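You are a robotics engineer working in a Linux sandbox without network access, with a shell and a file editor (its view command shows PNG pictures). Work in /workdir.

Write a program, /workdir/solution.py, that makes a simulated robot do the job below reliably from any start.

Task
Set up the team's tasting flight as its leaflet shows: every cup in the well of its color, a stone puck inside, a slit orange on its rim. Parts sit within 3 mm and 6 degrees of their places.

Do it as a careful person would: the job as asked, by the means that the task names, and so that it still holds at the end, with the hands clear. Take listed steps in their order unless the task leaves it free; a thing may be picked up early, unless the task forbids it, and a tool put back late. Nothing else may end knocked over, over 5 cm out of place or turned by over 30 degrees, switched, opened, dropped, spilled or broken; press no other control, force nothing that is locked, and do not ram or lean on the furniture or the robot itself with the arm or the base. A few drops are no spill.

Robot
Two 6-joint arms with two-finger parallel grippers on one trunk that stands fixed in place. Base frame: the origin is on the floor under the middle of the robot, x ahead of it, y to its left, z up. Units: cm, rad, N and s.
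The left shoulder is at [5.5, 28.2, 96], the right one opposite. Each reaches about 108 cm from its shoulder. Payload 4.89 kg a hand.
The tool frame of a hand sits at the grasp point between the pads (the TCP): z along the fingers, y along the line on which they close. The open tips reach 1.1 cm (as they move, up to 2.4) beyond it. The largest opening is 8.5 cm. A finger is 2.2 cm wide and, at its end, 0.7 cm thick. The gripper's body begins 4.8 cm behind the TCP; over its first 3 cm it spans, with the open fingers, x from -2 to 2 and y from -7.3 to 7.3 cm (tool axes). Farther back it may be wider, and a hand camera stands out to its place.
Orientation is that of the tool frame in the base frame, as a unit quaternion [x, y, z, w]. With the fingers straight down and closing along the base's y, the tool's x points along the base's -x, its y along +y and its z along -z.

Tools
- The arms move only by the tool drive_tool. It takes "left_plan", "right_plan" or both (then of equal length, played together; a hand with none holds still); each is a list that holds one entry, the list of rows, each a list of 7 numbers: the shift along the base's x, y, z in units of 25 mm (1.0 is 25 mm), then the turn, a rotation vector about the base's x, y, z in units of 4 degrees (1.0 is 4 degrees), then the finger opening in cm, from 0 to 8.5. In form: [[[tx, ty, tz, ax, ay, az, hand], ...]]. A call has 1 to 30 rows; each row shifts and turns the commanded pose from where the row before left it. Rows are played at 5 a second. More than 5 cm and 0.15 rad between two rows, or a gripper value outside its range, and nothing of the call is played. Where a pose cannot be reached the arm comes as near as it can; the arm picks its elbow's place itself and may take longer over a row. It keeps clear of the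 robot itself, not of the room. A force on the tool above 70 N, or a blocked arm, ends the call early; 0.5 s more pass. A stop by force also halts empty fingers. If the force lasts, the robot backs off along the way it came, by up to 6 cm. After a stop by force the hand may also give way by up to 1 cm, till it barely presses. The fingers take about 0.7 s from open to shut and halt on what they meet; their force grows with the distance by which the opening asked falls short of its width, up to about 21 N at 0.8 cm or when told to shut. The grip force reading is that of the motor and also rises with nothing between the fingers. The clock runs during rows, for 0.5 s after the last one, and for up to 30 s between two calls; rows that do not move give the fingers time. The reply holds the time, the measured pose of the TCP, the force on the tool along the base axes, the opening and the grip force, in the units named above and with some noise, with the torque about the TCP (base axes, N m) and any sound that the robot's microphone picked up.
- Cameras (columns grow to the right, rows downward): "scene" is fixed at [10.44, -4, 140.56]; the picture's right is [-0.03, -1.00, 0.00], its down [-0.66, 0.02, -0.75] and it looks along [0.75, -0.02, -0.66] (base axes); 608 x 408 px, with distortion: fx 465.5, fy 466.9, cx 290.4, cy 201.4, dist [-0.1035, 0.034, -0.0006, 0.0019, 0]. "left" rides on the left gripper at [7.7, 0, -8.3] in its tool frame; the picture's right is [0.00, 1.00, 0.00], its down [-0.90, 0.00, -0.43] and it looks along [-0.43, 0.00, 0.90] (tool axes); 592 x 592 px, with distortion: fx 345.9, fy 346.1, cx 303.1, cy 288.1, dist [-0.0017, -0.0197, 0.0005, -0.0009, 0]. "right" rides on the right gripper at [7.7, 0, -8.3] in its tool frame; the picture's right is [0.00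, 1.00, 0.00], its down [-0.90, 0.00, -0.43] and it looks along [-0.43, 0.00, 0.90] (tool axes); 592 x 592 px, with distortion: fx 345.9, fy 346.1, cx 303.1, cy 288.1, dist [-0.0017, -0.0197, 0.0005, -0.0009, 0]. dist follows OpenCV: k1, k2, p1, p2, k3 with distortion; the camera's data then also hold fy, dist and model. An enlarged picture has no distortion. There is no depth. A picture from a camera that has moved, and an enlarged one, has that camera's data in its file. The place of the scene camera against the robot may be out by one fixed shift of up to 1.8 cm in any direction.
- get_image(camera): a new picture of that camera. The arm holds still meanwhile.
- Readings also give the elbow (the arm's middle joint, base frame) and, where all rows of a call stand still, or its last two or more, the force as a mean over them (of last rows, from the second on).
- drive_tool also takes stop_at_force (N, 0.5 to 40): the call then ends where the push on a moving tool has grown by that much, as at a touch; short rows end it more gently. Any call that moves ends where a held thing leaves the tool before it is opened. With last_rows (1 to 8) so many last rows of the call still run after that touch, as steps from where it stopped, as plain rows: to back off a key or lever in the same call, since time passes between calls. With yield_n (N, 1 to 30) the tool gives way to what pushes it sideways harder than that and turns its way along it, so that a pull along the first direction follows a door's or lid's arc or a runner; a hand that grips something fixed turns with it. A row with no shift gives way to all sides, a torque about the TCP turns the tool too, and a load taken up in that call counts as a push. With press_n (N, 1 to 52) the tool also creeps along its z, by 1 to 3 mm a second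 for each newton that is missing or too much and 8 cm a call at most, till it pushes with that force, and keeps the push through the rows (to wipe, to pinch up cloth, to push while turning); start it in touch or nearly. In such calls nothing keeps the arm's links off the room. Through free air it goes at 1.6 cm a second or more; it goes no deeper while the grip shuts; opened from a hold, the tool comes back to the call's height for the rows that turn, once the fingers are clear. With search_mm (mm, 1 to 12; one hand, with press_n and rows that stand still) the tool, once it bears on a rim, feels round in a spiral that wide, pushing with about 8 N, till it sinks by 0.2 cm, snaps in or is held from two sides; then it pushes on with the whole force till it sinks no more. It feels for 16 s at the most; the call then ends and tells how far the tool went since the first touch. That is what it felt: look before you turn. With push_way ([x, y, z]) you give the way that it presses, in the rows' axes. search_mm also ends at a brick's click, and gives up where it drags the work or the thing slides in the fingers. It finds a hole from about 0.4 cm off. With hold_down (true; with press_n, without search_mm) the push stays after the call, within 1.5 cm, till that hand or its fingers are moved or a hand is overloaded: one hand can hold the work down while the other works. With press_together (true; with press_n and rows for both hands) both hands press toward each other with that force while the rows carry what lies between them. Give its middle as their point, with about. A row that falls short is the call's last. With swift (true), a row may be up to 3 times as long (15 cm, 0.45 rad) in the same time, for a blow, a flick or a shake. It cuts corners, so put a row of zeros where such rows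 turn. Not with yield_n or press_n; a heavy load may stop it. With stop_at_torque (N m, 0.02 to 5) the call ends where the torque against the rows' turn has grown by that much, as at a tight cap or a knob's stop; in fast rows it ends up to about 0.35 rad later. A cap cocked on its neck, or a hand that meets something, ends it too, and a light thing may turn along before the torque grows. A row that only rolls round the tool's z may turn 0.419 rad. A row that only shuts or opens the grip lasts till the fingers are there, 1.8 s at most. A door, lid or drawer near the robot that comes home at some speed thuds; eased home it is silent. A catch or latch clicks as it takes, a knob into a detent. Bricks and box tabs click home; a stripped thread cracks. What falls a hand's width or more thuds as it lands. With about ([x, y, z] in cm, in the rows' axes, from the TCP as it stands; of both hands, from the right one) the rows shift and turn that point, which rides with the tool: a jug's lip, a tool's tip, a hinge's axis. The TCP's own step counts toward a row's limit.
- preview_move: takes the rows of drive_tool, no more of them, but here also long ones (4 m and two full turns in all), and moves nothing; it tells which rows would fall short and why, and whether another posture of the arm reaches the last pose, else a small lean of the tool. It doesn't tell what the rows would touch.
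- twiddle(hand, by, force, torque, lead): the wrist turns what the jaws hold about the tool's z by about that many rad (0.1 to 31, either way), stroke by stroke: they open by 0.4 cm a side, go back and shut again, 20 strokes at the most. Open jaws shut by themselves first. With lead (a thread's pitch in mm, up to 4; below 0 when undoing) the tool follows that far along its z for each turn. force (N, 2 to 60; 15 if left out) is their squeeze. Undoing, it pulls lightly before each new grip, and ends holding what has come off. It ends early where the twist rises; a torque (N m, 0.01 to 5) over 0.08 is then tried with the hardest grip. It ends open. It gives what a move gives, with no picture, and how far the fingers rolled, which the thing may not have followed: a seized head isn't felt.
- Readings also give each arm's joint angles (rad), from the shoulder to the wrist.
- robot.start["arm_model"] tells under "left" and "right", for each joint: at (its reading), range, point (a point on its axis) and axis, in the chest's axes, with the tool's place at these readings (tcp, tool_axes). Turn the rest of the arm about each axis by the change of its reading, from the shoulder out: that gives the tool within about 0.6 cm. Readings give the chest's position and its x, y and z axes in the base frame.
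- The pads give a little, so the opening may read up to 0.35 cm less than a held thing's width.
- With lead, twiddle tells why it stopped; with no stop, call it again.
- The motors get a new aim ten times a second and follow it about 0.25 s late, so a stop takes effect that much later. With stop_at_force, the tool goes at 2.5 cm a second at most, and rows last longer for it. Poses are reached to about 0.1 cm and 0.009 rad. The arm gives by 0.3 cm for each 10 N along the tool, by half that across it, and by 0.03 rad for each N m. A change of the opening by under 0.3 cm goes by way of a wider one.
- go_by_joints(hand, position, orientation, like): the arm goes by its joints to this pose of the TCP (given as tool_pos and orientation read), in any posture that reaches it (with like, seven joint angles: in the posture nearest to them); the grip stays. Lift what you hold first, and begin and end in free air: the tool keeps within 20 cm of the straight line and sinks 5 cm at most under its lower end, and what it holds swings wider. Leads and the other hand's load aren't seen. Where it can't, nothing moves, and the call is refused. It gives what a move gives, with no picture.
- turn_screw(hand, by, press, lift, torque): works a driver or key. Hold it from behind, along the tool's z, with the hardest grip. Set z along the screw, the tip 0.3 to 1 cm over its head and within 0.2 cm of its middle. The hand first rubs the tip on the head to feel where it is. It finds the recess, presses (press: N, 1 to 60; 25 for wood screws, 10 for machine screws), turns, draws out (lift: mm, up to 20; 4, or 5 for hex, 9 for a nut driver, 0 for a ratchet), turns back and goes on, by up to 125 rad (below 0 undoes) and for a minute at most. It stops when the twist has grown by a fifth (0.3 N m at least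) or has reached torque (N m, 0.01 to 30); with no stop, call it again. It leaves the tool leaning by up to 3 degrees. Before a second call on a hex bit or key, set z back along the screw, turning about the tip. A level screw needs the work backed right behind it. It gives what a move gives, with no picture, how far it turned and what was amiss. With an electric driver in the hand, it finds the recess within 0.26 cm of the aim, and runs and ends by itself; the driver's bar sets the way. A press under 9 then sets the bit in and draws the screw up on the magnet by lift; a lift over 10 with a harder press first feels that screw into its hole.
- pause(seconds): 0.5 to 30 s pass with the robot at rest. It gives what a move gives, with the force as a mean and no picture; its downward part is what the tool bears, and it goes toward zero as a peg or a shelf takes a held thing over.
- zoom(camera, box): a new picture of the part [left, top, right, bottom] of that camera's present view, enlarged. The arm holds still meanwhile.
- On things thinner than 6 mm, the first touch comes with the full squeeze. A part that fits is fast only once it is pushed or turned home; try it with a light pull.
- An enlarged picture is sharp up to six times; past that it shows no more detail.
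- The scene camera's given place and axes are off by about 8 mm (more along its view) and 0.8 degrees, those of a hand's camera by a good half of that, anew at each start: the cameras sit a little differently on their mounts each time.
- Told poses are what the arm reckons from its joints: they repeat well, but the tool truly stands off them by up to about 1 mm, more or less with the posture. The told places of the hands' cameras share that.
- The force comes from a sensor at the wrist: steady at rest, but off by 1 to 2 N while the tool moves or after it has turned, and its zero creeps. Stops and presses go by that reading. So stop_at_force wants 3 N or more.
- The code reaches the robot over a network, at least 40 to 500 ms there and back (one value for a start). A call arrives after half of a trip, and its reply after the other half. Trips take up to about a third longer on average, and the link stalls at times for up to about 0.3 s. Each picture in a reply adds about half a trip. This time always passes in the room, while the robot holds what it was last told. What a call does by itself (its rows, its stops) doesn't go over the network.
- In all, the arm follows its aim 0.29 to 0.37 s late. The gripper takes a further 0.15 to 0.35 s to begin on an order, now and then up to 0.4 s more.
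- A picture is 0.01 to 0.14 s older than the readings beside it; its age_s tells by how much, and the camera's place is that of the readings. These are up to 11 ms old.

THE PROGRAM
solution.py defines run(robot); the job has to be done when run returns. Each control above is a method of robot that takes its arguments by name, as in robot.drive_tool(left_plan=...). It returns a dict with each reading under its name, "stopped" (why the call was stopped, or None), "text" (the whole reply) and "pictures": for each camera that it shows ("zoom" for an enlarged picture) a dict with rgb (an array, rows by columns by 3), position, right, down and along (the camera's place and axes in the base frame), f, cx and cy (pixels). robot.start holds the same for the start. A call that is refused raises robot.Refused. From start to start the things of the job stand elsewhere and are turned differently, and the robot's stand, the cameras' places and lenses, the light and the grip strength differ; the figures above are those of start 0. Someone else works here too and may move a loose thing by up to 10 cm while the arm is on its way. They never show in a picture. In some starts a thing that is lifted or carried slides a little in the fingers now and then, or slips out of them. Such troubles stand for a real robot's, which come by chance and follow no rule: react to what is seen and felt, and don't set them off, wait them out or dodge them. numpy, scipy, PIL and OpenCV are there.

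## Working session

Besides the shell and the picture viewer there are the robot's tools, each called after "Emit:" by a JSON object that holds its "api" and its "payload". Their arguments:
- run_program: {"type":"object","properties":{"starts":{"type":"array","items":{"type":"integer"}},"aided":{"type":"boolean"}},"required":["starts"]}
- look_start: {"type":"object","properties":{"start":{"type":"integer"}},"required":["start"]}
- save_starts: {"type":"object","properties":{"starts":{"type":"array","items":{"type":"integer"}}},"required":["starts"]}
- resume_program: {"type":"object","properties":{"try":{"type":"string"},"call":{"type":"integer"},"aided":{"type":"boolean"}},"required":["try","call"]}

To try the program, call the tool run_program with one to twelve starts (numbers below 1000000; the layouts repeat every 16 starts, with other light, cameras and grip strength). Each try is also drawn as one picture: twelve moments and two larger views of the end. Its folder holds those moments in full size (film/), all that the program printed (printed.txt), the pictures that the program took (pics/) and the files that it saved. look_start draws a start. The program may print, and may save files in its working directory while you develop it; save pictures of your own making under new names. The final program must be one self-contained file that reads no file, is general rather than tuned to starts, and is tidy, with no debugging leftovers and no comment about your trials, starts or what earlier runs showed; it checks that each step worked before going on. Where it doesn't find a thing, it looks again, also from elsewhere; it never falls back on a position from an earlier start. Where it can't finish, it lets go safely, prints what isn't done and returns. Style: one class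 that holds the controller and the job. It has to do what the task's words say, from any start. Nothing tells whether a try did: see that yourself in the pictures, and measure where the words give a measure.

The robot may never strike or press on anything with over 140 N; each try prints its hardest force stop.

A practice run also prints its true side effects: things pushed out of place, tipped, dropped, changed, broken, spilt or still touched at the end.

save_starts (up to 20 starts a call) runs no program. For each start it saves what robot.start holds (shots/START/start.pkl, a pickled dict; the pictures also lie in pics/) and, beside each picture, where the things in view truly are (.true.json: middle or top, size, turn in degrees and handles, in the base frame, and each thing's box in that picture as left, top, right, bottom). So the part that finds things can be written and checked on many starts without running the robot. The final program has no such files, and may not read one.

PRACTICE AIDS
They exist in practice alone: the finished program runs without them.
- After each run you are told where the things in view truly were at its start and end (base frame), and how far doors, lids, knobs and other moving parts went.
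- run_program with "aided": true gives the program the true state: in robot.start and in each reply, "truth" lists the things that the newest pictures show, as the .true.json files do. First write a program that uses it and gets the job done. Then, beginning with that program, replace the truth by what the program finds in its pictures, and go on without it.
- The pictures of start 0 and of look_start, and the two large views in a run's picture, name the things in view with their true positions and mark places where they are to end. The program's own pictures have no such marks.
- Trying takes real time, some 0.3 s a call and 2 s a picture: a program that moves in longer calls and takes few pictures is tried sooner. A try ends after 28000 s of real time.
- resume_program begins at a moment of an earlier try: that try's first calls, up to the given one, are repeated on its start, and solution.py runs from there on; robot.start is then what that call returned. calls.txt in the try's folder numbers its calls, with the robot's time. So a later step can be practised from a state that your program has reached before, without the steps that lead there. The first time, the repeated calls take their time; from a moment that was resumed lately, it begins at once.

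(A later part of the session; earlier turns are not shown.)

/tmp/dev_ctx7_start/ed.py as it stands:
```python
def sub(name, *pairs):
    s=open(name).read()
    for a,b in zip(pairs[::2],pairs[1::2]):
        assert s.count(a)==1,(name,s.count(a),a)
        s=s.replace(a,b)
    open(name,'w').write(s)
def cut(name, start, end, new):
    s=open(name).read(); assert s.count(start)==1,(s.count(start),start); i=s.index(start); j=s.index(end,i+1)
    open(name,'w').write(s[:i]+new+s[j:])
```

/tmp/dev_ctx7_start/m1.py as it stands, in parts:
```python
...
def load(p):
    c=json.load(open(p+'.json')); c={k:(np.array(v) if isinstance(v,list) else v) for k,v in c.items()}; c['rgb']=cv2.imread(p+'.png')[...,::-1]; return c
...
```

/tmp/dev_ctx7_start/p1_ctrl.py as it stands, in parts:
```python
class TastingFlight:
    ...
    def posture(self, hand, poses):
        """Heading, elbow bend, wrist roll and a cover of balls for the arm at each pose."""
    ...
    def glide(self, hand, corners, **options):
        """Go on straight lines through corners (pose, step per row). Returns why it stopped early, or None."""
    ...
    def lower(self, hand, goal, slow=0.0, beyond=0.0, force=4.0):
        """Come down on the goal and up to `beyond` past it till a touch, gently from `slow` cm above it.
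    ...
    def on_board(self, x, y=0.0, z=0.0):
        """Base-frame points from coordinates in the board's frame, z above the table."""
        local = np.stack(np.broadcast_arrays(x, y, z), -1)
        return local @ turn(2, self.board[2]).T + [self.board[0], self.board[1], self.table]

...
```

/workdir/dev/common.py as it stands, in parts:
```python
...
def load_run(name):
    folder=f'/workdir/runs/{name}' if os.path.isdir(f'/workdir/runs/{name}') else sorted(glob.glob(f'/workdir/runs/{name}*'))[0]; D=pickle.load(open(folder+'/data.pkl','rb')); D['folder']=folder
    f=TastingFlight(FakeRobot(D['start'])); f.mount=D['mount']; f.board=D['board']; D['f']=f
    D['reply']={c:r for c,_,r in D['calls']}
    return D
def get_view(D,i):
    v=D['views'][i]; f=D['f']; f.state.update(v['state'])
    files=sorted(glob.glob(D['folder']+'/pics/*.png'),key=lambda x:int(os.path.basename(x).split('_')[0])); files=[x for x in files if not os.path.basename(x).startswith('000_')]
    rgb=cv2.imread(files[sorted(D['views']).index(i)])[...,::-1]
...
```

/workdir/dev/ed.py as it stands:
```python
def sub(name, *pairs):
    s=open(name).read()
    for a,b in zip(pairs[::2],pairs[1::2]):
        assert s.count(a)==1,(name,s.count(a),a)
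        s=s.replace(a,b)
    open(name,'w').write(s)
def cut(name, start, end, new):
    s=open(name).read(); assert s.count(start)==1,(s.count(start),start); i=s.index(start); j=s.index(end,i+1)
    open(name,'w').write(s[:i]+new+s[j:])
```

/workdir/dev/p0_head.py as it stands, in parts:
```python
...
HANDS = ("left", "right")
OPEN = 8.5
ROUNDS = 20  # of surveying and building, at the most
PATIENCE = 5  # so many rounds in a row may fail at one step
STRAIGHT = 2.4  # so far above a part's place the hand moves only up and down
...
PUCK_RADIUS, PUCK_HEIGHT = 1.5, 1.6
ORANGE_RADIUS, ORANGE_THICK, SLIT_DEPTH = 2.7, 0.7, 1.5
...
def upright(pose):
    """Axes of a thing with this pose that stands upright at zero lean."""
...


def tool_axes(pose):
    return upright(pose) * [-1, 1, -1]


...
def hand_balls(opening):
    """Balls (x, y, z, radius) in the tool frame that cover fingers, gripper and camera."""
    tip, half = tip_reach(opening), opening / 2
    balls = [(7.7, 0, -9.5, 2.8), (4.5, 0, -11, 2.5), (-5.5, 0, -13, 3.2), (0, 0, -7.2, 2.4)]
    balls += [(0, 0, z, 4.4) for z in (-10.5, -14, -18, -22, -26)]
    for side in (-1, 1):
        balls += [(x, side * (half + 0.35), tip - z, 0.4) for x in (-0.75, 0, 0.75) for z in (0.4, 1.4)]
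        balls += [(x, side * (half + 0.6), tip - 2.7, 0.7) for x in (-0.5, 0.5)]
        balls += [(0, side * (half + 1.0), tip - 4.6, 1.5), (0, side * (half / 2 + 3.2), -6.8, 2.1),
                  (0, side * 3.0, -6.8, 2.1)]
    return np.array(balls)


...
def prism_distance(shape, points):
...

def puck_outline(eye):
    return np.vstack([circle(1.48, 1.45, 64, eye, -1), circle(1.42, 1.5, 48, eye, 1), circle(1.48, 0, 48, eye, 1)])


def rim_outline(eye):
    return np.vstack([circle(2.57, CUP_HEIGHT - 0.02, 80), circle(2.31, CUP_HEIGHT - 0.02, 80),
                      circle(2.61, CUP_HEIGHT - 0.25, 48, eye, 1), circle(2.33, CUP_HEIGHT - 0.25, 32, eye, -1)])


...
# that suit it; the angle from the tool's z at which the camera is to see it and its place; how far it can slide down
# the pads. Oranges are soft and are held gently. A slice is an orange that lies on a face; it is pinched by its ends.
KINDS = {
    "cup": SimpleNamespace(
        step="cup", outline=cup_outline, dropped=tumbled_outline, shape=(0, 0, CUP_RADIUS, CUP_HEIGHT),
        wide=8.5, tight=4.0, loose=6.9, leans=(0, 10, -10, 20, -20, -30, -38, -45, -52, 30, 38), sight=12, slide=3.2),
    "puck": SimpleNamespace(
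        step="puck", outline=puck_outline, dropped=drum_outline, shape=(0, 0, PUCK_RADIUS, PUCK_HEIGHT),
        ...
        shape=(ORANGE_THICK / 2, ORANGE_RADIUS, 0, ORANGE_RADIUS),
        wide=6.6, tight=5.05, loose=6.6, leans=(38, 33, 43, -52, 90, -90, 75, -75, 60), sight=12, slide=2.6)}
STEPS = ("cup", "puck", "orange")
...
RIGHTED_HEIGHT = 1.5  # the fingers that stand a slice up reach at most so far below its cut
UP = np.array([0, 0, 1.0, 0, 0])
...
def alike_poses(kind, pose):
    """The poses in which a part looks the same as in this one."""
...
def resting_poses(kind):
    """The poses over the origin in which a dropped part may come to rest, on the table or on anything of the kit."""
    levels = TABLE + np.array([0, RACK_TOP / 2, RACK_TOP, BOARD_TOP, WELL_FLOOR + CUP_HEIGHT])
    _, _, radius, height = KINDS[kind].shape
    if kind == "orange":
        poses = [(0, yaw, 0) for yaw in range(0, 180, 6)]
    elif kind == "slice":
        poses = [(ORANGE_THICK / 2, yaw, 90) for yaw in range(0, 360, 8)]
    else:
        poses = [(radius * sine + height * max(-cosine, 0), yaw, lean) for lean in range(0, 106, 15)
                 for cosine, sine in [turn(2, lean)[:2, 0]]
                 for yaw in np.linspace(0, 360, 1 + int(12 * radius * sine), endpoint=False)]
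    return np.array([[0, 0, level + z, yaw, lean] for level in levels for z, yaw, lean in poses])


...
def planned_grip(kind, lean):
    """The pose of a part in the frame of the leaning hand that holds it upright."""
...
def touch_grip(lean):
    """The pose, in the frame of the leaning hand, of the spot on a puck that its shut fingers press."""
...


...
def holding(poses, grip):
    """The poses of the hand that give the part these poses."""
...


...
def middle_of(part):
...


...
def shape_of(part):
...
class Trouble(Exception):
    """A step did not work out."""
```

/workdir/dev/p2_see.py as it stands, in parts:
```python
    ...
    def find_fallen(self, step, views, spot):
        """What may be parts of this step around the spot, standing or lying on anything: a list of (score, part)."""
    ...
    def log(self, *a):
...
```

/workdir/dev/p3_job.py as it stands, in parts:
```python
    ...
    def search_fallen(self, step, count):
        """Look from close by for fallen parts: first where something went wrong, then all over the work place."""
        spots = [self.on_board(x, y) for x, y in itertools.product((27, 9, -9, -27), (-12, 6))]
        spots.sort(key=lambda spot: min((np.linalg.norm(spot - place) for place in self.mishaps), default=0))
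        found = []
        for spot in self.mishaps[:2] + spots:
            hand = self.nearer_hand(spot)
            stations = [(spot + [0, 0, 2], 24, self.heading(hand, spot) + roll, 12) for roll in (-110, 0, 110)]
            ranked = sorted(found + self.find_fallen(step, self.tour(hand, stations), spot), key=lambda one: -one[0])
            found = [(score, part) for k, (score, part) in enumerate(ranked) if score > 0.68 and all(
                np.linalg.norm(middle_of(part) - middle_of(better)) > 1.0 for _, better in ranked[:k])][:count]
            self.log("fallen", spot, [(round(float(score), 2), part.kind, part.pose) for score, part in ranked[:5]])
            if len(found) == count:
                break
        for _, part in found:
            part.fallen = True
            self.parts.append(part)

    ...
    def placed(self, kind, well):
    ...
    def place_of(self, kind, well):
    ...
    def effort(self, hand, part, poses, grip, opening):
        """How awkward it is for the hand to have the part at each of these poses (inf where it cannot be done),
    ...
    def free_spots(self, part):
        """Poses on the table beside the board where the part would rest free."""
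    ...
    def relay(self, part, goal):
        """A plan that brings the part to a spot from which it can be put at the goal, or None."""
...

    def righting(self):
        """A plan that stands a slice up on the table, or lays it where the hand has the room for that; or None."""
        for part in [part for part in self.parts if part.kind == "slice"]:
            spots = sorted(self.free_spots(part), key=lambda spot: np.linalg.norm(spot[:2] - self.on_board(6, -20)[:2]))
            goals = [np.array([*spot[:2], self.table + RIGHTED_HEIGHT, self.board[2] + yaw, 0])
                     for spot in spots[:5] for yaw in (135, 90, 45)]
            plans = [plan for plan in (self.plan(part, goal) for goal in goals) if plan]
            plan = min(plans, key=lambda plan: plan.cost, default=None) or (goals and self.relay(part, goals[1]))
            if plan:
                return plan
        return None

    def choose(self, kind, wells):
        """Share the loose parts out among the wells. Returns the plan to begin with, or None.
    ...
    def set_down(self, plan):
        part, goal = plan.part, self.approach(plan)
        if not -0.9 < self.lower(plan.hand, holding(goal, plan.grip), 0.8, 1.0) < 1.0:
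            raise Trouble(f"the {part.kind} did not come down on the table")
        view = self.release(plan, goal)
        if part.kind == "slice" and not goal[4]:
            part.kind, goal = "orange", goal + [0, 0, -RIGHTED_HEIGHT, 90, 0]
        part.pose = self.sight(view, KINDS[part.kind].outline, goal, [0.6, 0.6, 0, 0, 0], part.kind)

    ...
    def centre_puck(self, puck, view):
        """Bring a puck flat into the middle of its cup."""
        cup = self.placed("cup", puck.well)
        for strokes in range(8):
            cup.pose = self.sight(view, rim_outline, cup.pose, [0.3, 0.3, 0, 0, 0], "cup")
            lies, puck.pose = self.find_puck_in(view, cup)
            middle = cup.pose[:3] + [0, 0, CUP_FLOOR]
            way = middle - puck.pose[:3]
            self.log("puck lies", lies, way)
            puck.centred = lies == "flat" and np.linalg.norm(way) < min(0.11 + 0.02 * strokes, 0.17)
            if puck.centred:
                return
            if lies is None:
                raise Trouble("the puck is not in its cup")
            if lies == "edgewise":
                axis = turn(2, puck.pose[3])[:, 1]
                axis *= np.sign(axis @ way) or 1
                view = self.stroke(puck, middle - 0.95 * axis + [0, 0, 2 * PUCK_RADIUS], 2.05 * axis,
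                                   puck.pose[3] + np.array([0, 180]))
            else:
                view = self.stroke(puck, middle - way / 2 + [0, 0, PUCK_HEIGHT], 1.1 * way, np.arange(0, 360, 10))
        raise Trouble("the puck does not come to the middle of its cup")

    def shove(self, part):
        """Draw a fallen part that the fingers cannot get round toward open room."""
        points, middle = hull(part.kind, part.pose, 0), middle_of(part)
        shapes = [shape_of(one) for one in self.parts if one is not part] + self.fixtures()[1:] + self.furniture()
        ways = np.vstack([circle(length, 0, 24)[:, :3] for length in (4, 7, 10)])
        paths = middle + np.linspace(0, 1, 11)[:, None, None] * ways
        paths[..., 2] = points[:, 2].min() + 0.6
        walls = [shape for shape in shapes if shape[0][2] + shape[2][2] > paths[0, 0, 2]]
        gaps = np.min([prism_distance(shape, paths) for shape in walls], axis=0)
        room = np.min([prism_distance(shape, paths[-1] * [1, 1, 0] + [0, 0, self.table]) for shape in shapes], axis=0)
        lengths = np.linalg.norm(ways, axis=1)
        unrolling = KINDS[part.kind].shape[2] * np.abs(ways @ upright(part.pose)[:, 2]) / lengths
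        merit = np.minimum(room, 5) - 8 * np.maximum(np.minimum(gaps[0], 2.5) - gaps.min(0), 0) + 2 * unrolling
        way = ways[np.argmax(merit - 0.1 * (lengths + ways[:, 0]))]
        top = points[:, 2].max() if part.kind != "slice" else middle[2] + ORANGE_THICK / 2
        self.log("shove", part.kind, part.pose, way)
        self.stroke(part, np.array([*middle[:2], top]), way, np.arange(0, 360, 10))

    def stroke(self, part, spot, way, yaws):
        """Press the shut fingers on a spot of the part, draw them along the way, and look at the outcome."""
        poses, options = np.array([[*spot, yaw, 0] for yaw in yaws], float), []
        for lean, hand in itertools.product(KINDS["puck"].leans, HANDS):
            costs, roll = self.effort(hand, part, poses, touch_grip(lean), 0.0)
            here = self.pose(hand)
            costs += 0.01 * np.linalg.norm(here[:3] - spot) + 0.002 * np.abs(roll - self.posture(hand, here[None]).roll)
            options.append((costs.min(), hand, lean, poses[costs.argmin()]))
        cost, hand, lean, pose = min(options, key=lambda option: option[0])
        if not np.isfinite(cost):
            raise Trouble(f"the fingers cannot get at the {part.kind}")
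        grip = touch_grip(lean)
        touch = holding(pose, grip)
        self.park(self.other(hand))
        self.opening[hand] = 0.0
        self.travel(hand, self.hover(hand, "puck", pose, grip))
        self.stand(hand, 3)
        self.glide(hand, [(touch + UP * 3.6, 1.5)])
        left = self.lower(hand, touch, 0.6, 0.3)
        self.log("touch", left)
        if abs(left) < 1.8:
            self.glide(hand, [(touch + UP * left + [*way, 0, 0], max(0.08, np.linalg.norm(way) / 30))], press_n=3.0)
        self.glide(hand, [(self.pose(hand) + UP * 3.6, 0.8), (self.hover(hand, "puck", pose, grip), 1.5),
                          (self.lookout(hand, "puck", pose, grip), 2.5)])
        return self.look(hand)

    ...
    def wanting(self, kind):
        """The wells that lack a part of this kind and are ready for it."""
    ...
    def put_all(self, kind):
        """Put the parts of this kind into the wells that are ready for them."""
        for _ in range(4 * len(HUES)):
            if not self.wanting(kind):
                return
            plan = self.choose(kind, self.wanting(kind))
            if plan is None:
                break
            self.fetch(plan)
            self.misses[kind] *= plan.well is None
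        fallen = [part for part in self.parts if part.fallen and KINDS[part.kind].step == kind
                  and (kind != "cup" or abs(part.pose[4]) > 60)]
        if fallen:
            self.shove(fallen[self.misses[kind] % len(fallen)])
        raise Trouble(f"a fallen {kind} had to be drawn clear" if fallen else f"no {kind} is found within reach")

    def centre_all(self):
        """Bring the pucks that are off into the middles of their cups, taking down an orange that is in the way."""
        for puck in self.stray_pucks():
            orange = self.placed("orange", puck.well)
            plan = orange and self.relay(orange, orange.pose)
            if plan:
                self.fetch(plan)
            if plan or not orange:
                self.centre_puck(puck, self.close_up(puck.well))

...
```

View /tmp/a.png

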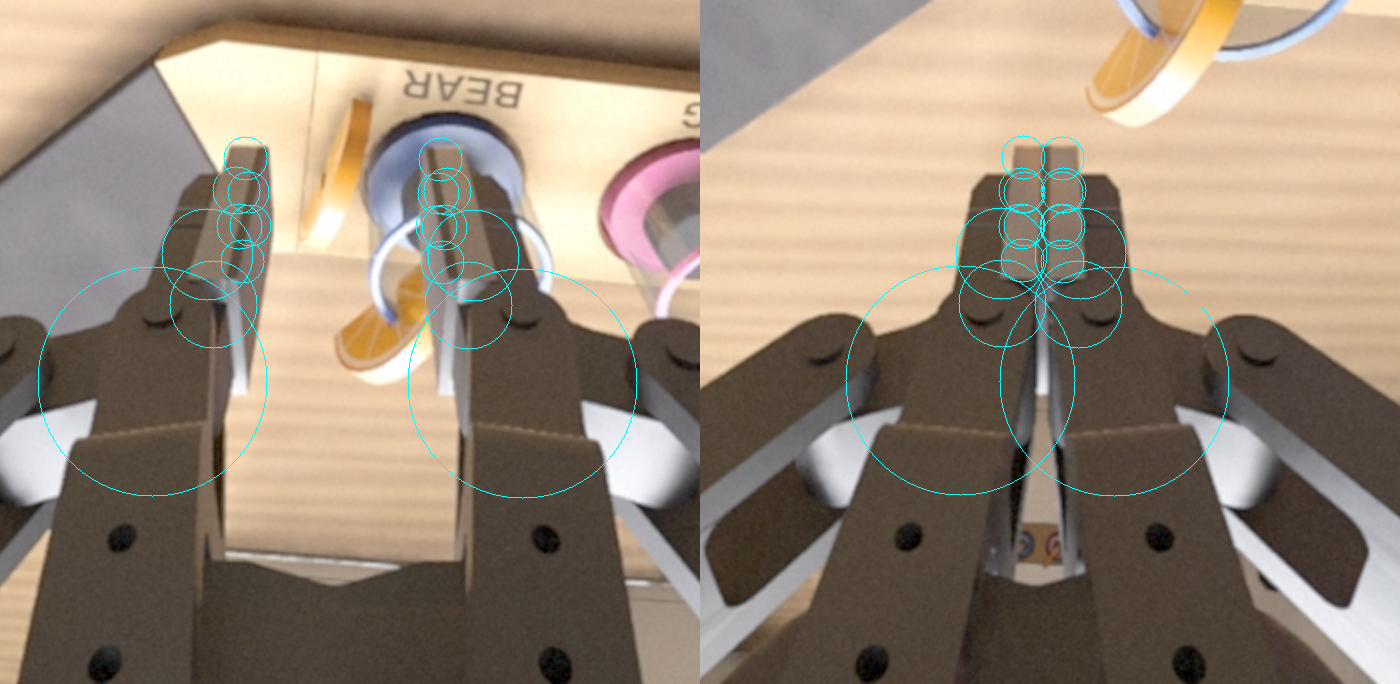

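```bash
cd /workdir/dev
python3 - <<'E'
from ed import *
sub('p0_head.py','''        balls += [(x, side * (half + 0.6), tip - 2.7, 0.7) for x in (-0.5, 0.5)]
''','''        balls += [(x, side * (half + 0.75), tip - z, 0.65) for x in (-0.45, 0.45) for z in (1.45, 2.6)]
''','''        poses = [(0, yaw, 0) for yaw in range(0, 180, 6)]
''','''        poses = [(z, yaw, lean) for z, lean in ((0, 0), (ORANGE_RADIUS, 180)) for yaw in range(0, 180, 6)]
''','leans=(38, 33, 43, -52,','leans=(0, 38, 33, 43, -52,',
'''A slice is an orange that lies on a face; it is pinched by its ends.''','''A slice is an orange that is pinched by its ends.''',
'''ROUNDS = 20  # of surveying and building, at the most
PATIENCE = 5  # so many rounds in a row may fail at one step''','''ROUNDS = 24  # of surveying and building, at the most
PATIENCE = 9  # so many rounds in a row may fail at one step; one that finds nothing to do counts three times''')
cut('p3_job.py','    def righting(self):','''            plans = [plan for plan in (self.plan(part, goal)''','''    def righting(self):
        """A plan that stands a fallen orange on the table, or lays it where the hand has the room for that; or None."""
        for part in [part for part in self.parts if part.kind == "slice" or part.kind == "orange" and part.fallen]:
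            if part.kind == "orange" and abs(part.pose[4]) < 8:
                part.kind, part.pose = "slice", np.array([*part.pose[:3], part.pose[3] + 90, 0])
            elif part.kind == "orange":
                continue
            spots = sorted(self.free_spots(part), key=lambda spot: np.linalg.norm(spot[:2] - self.on_board(6, -20)[:2]))
            z = self.table + (RIGHTED_HEIGHT if part.pose[4] else 0.1)
            goals = [np.array([*spot[:2], z, self.board[2] + yaw, 0]) for spot in spots[:5] for yaw in (135, 90, 45)]
''')
sub('p3_job.py','''            part.kind, goal = "orange", goal + [0, 0, -RIGHTED_HEIGHT, 90, 0]
''','''            part.kind, goal = "orange", np.array([*goal[:2], self.table, goal[3] + 90, 0])
''','''        unrolling = KINDS[part.kind].shape[2] * np.abs(ways @ upright(part.pose)[:, 2]) / lengths
        merit = np.minimum(room, 5) - 8 * np.maximum(np.minimum(gaps[0], 2.5) - gaps.min(0), 0) + 2 * unrolling
''','''        unrolling = np.abs(ways @ upright(part.pose)[:, {"slice": 0, "orange": 1}.get(part.kind, 2)]) / lengths
        merit = np.minimum(room, 5) - 8 * np.maximum(np.minimum(gaps[0], 2.5) - gaps.min(0), 0) + 3 * unrolling
''','''        top = points[:, 2].max() if part.kind != "slice" else middle[2] + ORANGE_THICK / 2
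''','''        top = middle[2] + ORANGE_THICK / 2 if part.kind == "slice" and part.pose[4] else points[:, 2].max()
''','''        self.stroke(part, np.array([*middle[:2], top]), way, np.arange(0, 360, 10))

    def stroke(self, part, spot, way, yaws):''','''        self.stroke(part, np.array([*middle[:2], top]), way, np.arange(0, 360, 10), force=6.0)

    def stroke(self, part, spot, way, yaws, force=3.0):''','''/ 30))], press_n=3.0)''','''/ 30))], press_n=force)''',
'''        if fallen:
            self.shove(fallen[self.misses[kind] % len(fallen)])
        raise Trouble(f"a fallen {kind} had to be drawn clear" if fallen else f"no {kind} is found within reach")
''','''        if fallen:
            self.shove(fallen[self.misses[kind] % len(fallen)])
            raise Trouble(f"a fallen {kind} had to be drawn clear")
        self.misses[kind] += 2
        raise Trouble(f"no {kind} is found within reach")
''')
E
grep -h "fallen \[" ../runs/029_start137/trace.txt | sed 's/array//g; s/  */ /g' | grep "68\.[67]" | cut -c1-260 | head -3
cat > t79.py <<'E'
from common import *
from multiprocessing import Pool
def triples(D,lo):
    """runs of three consecutive close views that precede a loose fit"""
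    seen=[]
    for ids,name,pose,spans,res in D['fits']:
        if name in('loose_outline','slice_outline') and len(ids)==3 and ids not in seen and ids[0]>lo: seen.append(ids)
    return seen
def restore(D,call):
    c=min(k for k in D['snap'] if k>=call) if any(k>=call for k in D['snap']) else max(D['snap'])
    for a,b in pickle.loads(D['snap'][c]).items(): setattr(D['f'],a,b)
def work(j):
    n,pt,lo=j; D=load_run(f'029_start{n}'); f=D['f']; pt=np.array(pt); out=[]
    T=triples(D,lo)
    def aim(ids):
        p=D['views'][ids[1]]['picture']; a=np.array(p['along']); o=np.array(p['position']); return o+a*(76-o[2])/a[2]
    T=sorted(T,key=lambda ids:np.linalg.norm(aim(ids)[:2]-pt[:2]))
    done=[]
    for ids in T:
        if any(np.linalg.norm(aim(ids)-x)<1 for x in done) or len(done)==2: continue
        done.append(aim(ids)); restore(D,ids[-1]); f.parts=[p for p in f.parts if not p.fallen]
        found=sorted(f.find_fallen('orange',[get_view(D,i) for i in ids],pt+[1,1,0]),key=lambda x:-x[0])
        out.append(f"{n} {ids} off {np.linalg.norm(aim(ids)[:2]-pt[:2]):.0f} "+' '.join(f"{s:.2f}{p.kind[0]}"+(f"*{p.pose}" if np.linalg.norm(middle_of(p)-pt)<1.2 else "") for s,p in found[:4]))
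        mine=[p for s,p in found if np.linalg.norm(middle_of(p)-pt)<1.2]
        if mine and len(done)==1:
            p=mine[0]; p.fallen=True; f.parts=[q for q in f.parts if q.kind!='orange' or q.well is not None]+[p]; f.state.update(D['start'])
            plan=f.choose('orange',f.wanting('orange'))
            if plan: out.append(f"   {p.kind} {plan.hand} grip {-plan.grip[4]:.0f} cost {plan.cost:.1f} well {plan.well} {plan.goal}")
            else:
                def stroke(part,spot,way,yaws,force):
                    poses=np.array([[*spot,y,0] for y in yaws],float)
                    out.append(f"   shove {way} {min((round(f.effort(h,part,poses,touch_grip(l),0.0)[0].min(),1),h,l) for l in KINDS['puck'].leans for h in HANDS)}")
                f.stroke=stroke; f.shove(p)
    return '\n'.join(out)
if __name__=='__main__':
    for r in Pool(2).map(work,[(114,(75.6,-23.6,77.2),560),(116,(85,-28.7,77.2),205),(120,(86.6,-11.9,75.4),500),(137,(68.7,-10.1,77.2),304)],1): print(r)
E
OMP_NUM_THREADS=1 timeout 570 python3 t79.py
```

```text
 fallen [68.08 -3.85 74. ] [(0.66, 'orange', ([ 68.74, -10.08, 75.8 , 23.92, 0. ])), (0.61, 'orange', ([ 68.74, -10.07, 75.76, 23.81, 1.04])), (0.51, 'slice', ([ 63.84, -13.39, 75.55, 225.02, 90. ])), (0.47, 'orange', ([ 60.01, 1.36, 74.6 , 135.2 , 0. ])), (0.
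 fallen [68.6 -3.55 74. ] [(0.66, 'orange', ([ 68.74, -10.09, 75.8 , 23.77, 0. ])), (0.54, 'slice', ([ 58.72, -1.93, 80.85, 142.94, 90. ])), (0.52, 'slice', ([ 63.33, -12.9 , 75.55, 224.86, 90. ])), (0.47, 'orange', ([ 60.39, 1.06, 74.6 , 134.97, 0. ])), (0.44
 fallen [ 68.66 -29.01 74. ] [(0.55, 'orange', ([ 72.25, -38.55, 75.2 , 137.22, 0. ])), (0.55, 'slice', ([ 69.71, -29.77, 74.95, 137.56, 90. ])), (0.54, 'slice', ([ 77.03, -26.65, 75.55, 225.02, 90. ])), (0.53, 'slice', ([ 68.5 , -31.1 , 74.95, 136.55, 90. ]))
114 [648, 650, 652] off 2 0.80o*[ 75.64 -23.58  75.8   -0.08   0.  ] 0.59o 0.55o 0.55o
   shove [-1.04 -3.86  0.  ] (np.float64(inf), 'left', -32)
114 [612, 614, 616] off 2 0.81o*[ 75.66 -23.58  75.8   -0.23   0.  ] 0.61o 0.60o 0.56s
116 [1303, 1305, 1307] off 6 0.66o 0.63o 0.62o 0.61o
116 [849, 851, 853] off 6 0.81o*[ 85.01 -28.74  75.8   30.78   0.  ] 0.68o 0.67o 0.66o
120 [507, 509, 511] off 2 0.87o*[ 86.72 -11.67  76.68  27.55 170.  ] 0.53o 0.51o 0.51s
   shove [-2.    3.46  0.  ] (np.float64(0.0), 'right', 0)
120 [729, 731, 733] off 17 0.63o 0.59s 0.53o 0.53s
137 [331, 333, 335] off 9 0.69o*[ 68.74 -10.08  75.8   23.92   0.  ] 0.66s 0.54o 0.53o
   shove [2.59 9.66 0.  ] (np.float64(3.5), 'left', 0)
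137 [551, 553, 555] off 10 0.73o*[ 68.78 -10.04  75.8   23.79   0.  ] 0.69o 0.68o 0.68o
```

```bash
cd /workdir/dev; cat ../runs/02[279]_*/trace.txt | grep "^  touch" | awk '{printf "%.1f\n",$2}' | sort -n | uniq -c | tr '\n' ' '; echo; cat > t80.py <<'E'
from t79 import *
for n,pose,call in ((114,[75.64,-23.58,75.8,-0.08,0],652),(116,[85.01,-28.74,75.8,30.78,0],853),(137,[68.74,-10.08,75.8,23.92,0],335)):
    D=load_run(f'029_start{n}'); f=D['f']; restore(D,call); f.state.update(D['start'])
    f.parts=[q for q in f.parts if q.kind!='orange' or q.well is not None]
    print(n,[p.kind[0]+str(p.well) for p in f.parts])
    for lean in (0,8,-8,16,-16):
      for P in alike_poses('slice',np.array(pose)+[0,0,0,90,0]):
        for hand in HANDS[1:]:
            low=holding(P,planned_grip('slice',lean)); B=hand_balls(6.6)
            C=low[:3]+B[:,:3]@tool_axes(low).T; r=B[:,3]+np.where(B[:,3]>2,.8,0)
            d=[((prism_distance(shape_of(q),C)-r).min().round(2),q.kind,B[(prism_distance(shape_of(q),C)-r).argmin()].round(1).tolist()) for q in f.parts]
            print('  ',lean,min(d),f.posture(hand,low[None]).reached[0])
E
python3 t80.py
```

```text
      1 -0.2      13 -0.1      27 -0.0      33 0.0       8 0.1       1 0.4       1 0.5       3 0.6       3 0.7       3 0.8       2 0.9       2 1.0       1 1.1       1 1.2       1 1.3       2 1.4       2 1.6       2 1.8      15 1.9      25 2.0      30 2.1       3 2.2       2 2.3       1 2.5       1 3.1      12 3.3      21 3.4      10 3.5 
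114 ['c0', 'p0', 'c1', 'o1', 'p1', 'c2', 'o2', 'p2', 'c3', 'o3', 'p3', 'c4', 'o4', 'p4']
   0 (np.float64(-0.37), 'cup', [0.0, -4.3, -2.9, 1.5]) True
   0 (np.float64(-0.37), 'cup', [0.0, 4.3, -2.9, 1.5]) True
   8 (np.float64(-1.12), 'cup', [0.0, -4.3, -2.9, 1.5]) True
   8 (np.float64(-0.21), 'cup', [0.0, 4.3, -2.9, 1.5]) True
   -8 (np.float64(-0.21), 'cup', [0.0, -4.3, -2.9, 1.5]) True
   -8 (np.float64(-1.12), 'cup', [0.0, 4.3, -2.9, 1.5]) True
   16 (np.float64(-1.36), 'cup', [0.0, -4.3, -2.9, 1.5]) True
   16 (np.float64(-0.52), 'cup', [0.0, 4.3, -2.9, 1.5]) True
   -16 (np.float64(-0.52), 'cup', [0.0, -4.3, -2.9, 1.5]) True
   -16 (np.float64(-1.36), 'cup', [0.0, 4.3, -2.9, 1.5]) True
116 ['c0', 'p0', 'c1', 'p1', 'c2', 'o2', 'p2', 'c3', 'o3', 'p3', 'c4', 'p4', 'sNone']
   0 (np.float64(1.18), 'cup', [0.0, 4.3, -2.9, 1.5]) True
   0 (np.float64(1.18), 'cup', [0.0, -4.3, -2.9, 1.5]) True
   8 (np.float64(1.96), 'cup', [-0.8, 3.6, 1.3, 0.4]) True
   8 (np.float64(0.23), 'cup', [0.0, -4.3, -2.9, 1.5]) True
   -8 (np.float64(0.23), 'cup', [0.0, 4.3, -2.9, 1.5]) True
   -8 (np.float64(1.96), 'cup', [0.8, -3.6, 1.3, 0.4]) True
   16 (np.float64(2.02), 'cup', [-0.8, 3.6, 1.3, 0.4]) True
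   16 (np.float64(-0.55), 'orange', [7.7, 0.0, -9.5, 2.8]) True
   -16 (np.float64(-0.06), 'cup', [0.0, 4.3, -2.9, 1.5]) True
   -16 (np.float64(2.02), 'cup', [0.8, -3.6, 1.3, 0.4]) True
137 ['c0', 'p0', 'c1', 'o1', 'p1', 'c2', 'o2', 'p2', 'c3', 'o3', 'p3', 'c4', 'o4', 'p4']
   0 (np.float64(-0.39), 'cup', [0.0, 4.3, -2.9, 1.5]) True
   0 (np.float64(-0.39), 'cup', [0.0, -4.3, -2.9, 1.5]) True
   8 (np.float64(0.6), 'cup', [-0.8, 3.6, 1.3, 0.4]) True
   8 (np.float64(-1.33), 'cup', [0.8, -3.6, 0.3, 0.4]) True
   -8 (np.float64(-1.33), 'cup', [-0.8, 3.6, 0.3, 0.4]) True
   -8 (np.float64(0.6), 'cup', [0.8, -3.6, 1.3, 0.4]) True
   16 (np.float64(-0.16), 'orange', [0.0, 0.0, -7.2, 2.4]) True
   16 (np.float64(-1.52), 'cup', [0.4, -4.0, -0.9, 0.6]) True
   -16 (np.float64(-1.52), 'cup', [-0.4, 4.0, -0.9, 0.6]) True
   -16 (np.float64(-0.16), 'orange', [0.0, 0.0, -7.2, 2.4]) True
```

```bash
cd /workdir; for f in runs/02[279]_*/trace.txt; do s=$(grep "^  touch" $f | awk '$2>1.5{printf "%.1f ",$2}' | cut -c1-90); [ -n "$s" ] && echo "$f $s"; done; grep -B4 -m2 "touch 2\.0\|touch 1\.9" runs/027_start119/trace.txt runs/027_start113/trace.txt | cut -c1-170 | sed 's/the force on the tool changed by as much as was asked; the c//; s/  */ /g' | head -12
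```

```text
runs/027_start113/trace.txt 2.5 2.3 2.2 2.2 2.1 2.1 2.0 1.9 2.3 1.9 1.6 2.1 2.0 2.0 2.1 2.1 2.0 1.8 2.0 2.1 2.1 2.1 1.
runs/029_start116/trace.txt 3.5 3.5 3.5 3.5 3.5 3.5 3.4 3.4 3.4 3.4 3.4 3.4 3.5 3.5 3.4 3.4 3.3 3.3 3.4 3.3 3.3 3.3 3.
runs/027_start113/trace.txt- fit 431 rim [ 93.18 -15.47 74.9 0. 0. ] d[-0.01 0. 0. 0. 0. ] 0.83/1.00
runs/027_start113/trace.txt- fit 431 puck [ 93.89 -15. 76.3 0. 0. ] d[0.72 0.47 0. 0. 0. ] 0.47/1.00
runs/027_start113/trace.txt- puck lies askew [0. 0. 0.]
runs/027_start113/trace.txt- call 435 STOP [ 92.97 -15.6 82.59 19.97 16.07] F[ 0.3 -0.3 -0.2] gap 0.0
runs/027_start113/trace.txt: touch 2.09
runs/027_start113/trace.txt- fit 437 rim [ 93.21 -15.47 74.9 0. 0. ] d[0.03 0. 0. 0. 0. ] 0.83/1.00
runs/027_start113/trace.txt- fit 437 puck [ 93.93 -14.97 76.3 0. 0. ] d[0.72 0.5 0. 0. 0. ] 0.51/1.00
runs/027_start113/trace.txt- puck lies askew [0. 0. 0.]
runs/027_start113/trace.txt- call 441 STOP [ 92.99 -15.6 82.57 20.04 16.14] F[-0.1 -0.4 -0.1] gap 0.0
runs/027_start113/trace.txt: touch 2.07
```

```bash
cd /workdir/dev; python3 - <<'E'
from ed import *
sub('p3_job.py','''            orange = self.placed("orange", puck.well)
            plan = orange and self.relay(orange, orange.pose)
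''','''            place = self.place_of("orange", puck.well)
            orange = next((part for part in self.parts
                           if part.kind == "orange" and np.linalg.norm(part.pose[:3] - place[:3]) < 1.5), None)
            plan = orange and self.relay(orange, place)
''','''                view = self.stroke(puck, middle - 0.95 * axis + [0, 0, 2 * PUCK_RADIUS], 2.05 * axis,
                                   puck.pose[3] + np.array([0, 180]))
            else:
                view = self.stroke(puck, middle - way / 2 + [0, 0, PUCK_HEIGHT], 1.1 * way, np.arange(0, 360, 10))
''','''                view = self.stroke(puck, [middle - 0.95 * axis + [0, 0, 2 * PUCK_RADIUS]], 2.05 * axis,
                                   yaws=puck.pose[3] + np.array([0, 180]))
            else:
                view = self.stroke(puck, [middle - way / 2 + [0, 0, PUCK_HEIGHT]], 1.1 * way)
''','''        self.stroke(part, np.array([*middle[:2], top]), way, np.arange(0, 360, 10), force=6.0)

    def stroke(self, part, spot, way, yaws, force=3.0):
        """Press the shut fingers on a spot of the part, draw them along the way, and look at the outcome."""
        poses, options = np.array([[*spot, yaw, 0] for yaw in yaws], float), []
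''','''        self.stroke(part, [[*middle[:2], top] + way / np.linalg.norm(way) * ahead for ahead in (0, 0.8)], way, force=6.0)

    def stroke(self, part, spots, way, yaws=range(0, 360, 10), force=3.0):
        """Press the shut fingers on one of these spots of the part, draw them along the way, and look at the outcome."""
        poses, options = np.array([[*spot, yaw, 0] for spot in spots for yaw in yaws], float), []
''','''            costs += 0.01 * np.linalg.norm(here[:3] - spot) + 0.002 * np.abs(roll - self.posture(hand, here[None]).roll)
''','''            costs += 0.01 * np.linalg.norm(here[:3] - spots[0]) + 0.002 * abs(roll - self.posture(hand, here[None]).roll)
''','''        left = self.lower(hand, touch, 0.6, 0.3)
        self.log("touch", left)
        if abs(left) < 1.8:
''','''        left = self.lower(hand, touch, 0.6, 0.5)
        self.log("touch", left)
        if not -0.45 < left < 1.8:
            raise Trouble(f"the fingers did not come down on the {part.kind}")
''','''            self.glide(hand, [(touch + UP * left + [*way, 0, 0], max(0.08, np.linalg.norm(way) / 30))], press_n=force)
''','''        self.glide(hand, [(touch + UP * left + [*way, 0, 0], max(0.08, np.linalg.norm(way) / 30))], press_n=force)
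''','''if score > 0.68 and all(''','''if score > 0.63 and all(''','''            if len(found) == count:
                break
''','''            if len(found) == count and found[-1][0] > 0.7:
                break
''')
sub('t79.py','''                def stroke(part,spot,way,yaws,force):
                    poses=np.array([[*spot,y,0] for y in yaws],float)''','''                def stroke(part,spots,way,force):
                    poses=np.array([[*spot,y,0] for spot in spots for y in range(0,360,10)],float)''','len(done)==2','len(done)==1')
E
OMP_NUM_THREADS=1 timeout 570 python3 t79.py; python3 t74.py 2>&1 | tail -3
```

```text
114 [648, 650, 652] off 2 0.80o*[ 75.64 -23.58  75.8   -0.08   0.  ] 0.59o 0.55o 0.55o
   shove [-1.04 -3.86  0.  ] (np.float64(2.3), 'right', 0)
116 [1303, 1305, 1307] off 6 0.66o 0.63o 0.62o 0.61o
120 [507, 509, 511] off 2 0.87o*[ 86.72 -11.67  76.68  27.55 170.  ] 0.53o 0.51o 0.51s
   shove [-2.    3.46  0.  ] (np.float64(0.0), 'right', 0)
137 [331, 333, 335] off 9 0.69o*[ 68.74 -10.08  75.8   23.92   0.  ] 0.66s 0.54o 0.53o
   shove [2.59 9.66 0.  ] (np.float64(3.5), 'left', 0)
                     ~~~~~~~^^^
  File "flight", line 1498, in shove
TypeError: stroke() got an unexpected keyword argument 'force'
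```

```bash
cd /workdir/dev; cat > t81.py <<'E'
from common import *
rows=[]
for folder in sorted(glob.glob('/workdir/runs/02[279]_*')):
    if not os.path.exists(folder+'/data.pkl'): continue
    D=pickle.load(open(folder+'/data.pkl','rb')); rim={}
    for ids,name,pose,spans,res in D['fits']:
        i=ids[0]
        if name=='rim_outline': rim[i]=res[0]
        if name=='puck_outline' and abs(pose[2]-76.3)<0.1 and i in rim and res[1]>0.6 and i in D['truth']:
            T=D['truth'][i]; p,c=res[0],rim[i]
            tp=[np.array(t['centre']) for t in T if 'puck' in t['name'] and np.linalg.norm(np.array(t['centre'][:2])-p[:2])<1 and abs(t['centre'][2]-77.1)<.11]
            tc=[np.array(t['centre']) for t in T if 'cup' in t['name'] and np.linalg.norm(np.array(t['centre'][:2])-c[:2])<1]
            if not tp or not tc: continue
            eye=np.array(D['views'][i]['picture']['position']); d=p[:3]-eye; u=d[:2]/np.linalg.norm(d[:2])
            al=np.array(D['views'][i]['picture']['down'])[:2]; al=-al/np.linalg.norm(al)
            rows.append([np.degrees(np.arctan2(np.hypot(*d[:2]),-d[2])),np.linalg.norm(d),*((p-c)[:2]),*((tp[0]-tc[0])[:2]),*u,*(p[:2]-tp[0][:2]),*(c[:2]-tc[0][:2]),res[1],int(folder[-3:].replace('t','').replace('r','')),i])
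R=np.array(rows); pickle.dump(R,open('/tmp/t81.pkl','wb'))
for lo,hi in ((0,8),(8,20),(20,30),(30,40),(40,70)):
    S=R[(R[:,0]>=lo)&(R[:,0]<hi)]
    if not len(S): continue
    u=S[:,6:8]; v=u[:,::-1]*[-1,1]
    f=lambda e:f"{(e*u).sum(1).mean():+.3f}±{(e*u).sum(1).std():.3f} / {(e*v).sum(1).mean():+.3f}±{(e*v).sum(1).std():.3f} xy{e.mean(0).round(3).tolist()}"
    print(lo,hi,len(S),'dist',S[:,1].mean().round(),'\n  rel err along/across',f(S[:,2:4]-S[:,4:6]),'\n  puck err',f(S[:,8:10]),'\n  cup err',f(S[:,10:12]),'\n  true off',f(S[:,4:6]), 'meas off',f(S[:,2:4]))
E
python3 t81.py
```

```text
0 8 485 dist 20.0 
  rel err along/across -0.021±0.049 / +0.002±0.043 xy[-0.029, -0.009] 
  puck err +0.032±0.052 / +0.023±0.065 xy[0.014, 0.031] 
  cup err +0.053±0.056 / +0.021±0.064 xy[0.043, 0.04] 
  true off +0.069±0.104 / +0.020±0.065 xy[0.055, 0.045] meas off +0.049±0.090 / +0.022±0.052 xy[0.027, 0.036]
8 20 251 dist 18.0 
  rel err along/across -0.029±0.045 / -0.017±0.043 xy[-0.032, -0.021] 
  puck err +0.009±0.054 / +0.032±0.069 xy[0.005, 0.033] 
  cup err +0.038±0.058 / +0.049±0.068 xy[0.037, 0.054] 
  true off +0.062±0.082 / +0.065±0.115 xy[0.067, 0.071] meas off +0.033±0.060 / +0.048±0.105 xy[0.035, 0.05]
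20 30 228 dist 20.0 
  rel err along/across +0.010±0.127 / -0.005±0.068 xy[0.004, -0.004] 
  puck err +0.058±0.127 / +0.012±0.083 xy[0.053, 0.023] 
  cup err +0.049±0.064 / +0.017±0.065 xy[0.049, 0.028] 
  true off +0.034±0.143 / +0.032±0.198 xy[0.025, 0.043] meas off +0.044±0.184 / +0.027±0.206 xy[0.029, 0.038]
```

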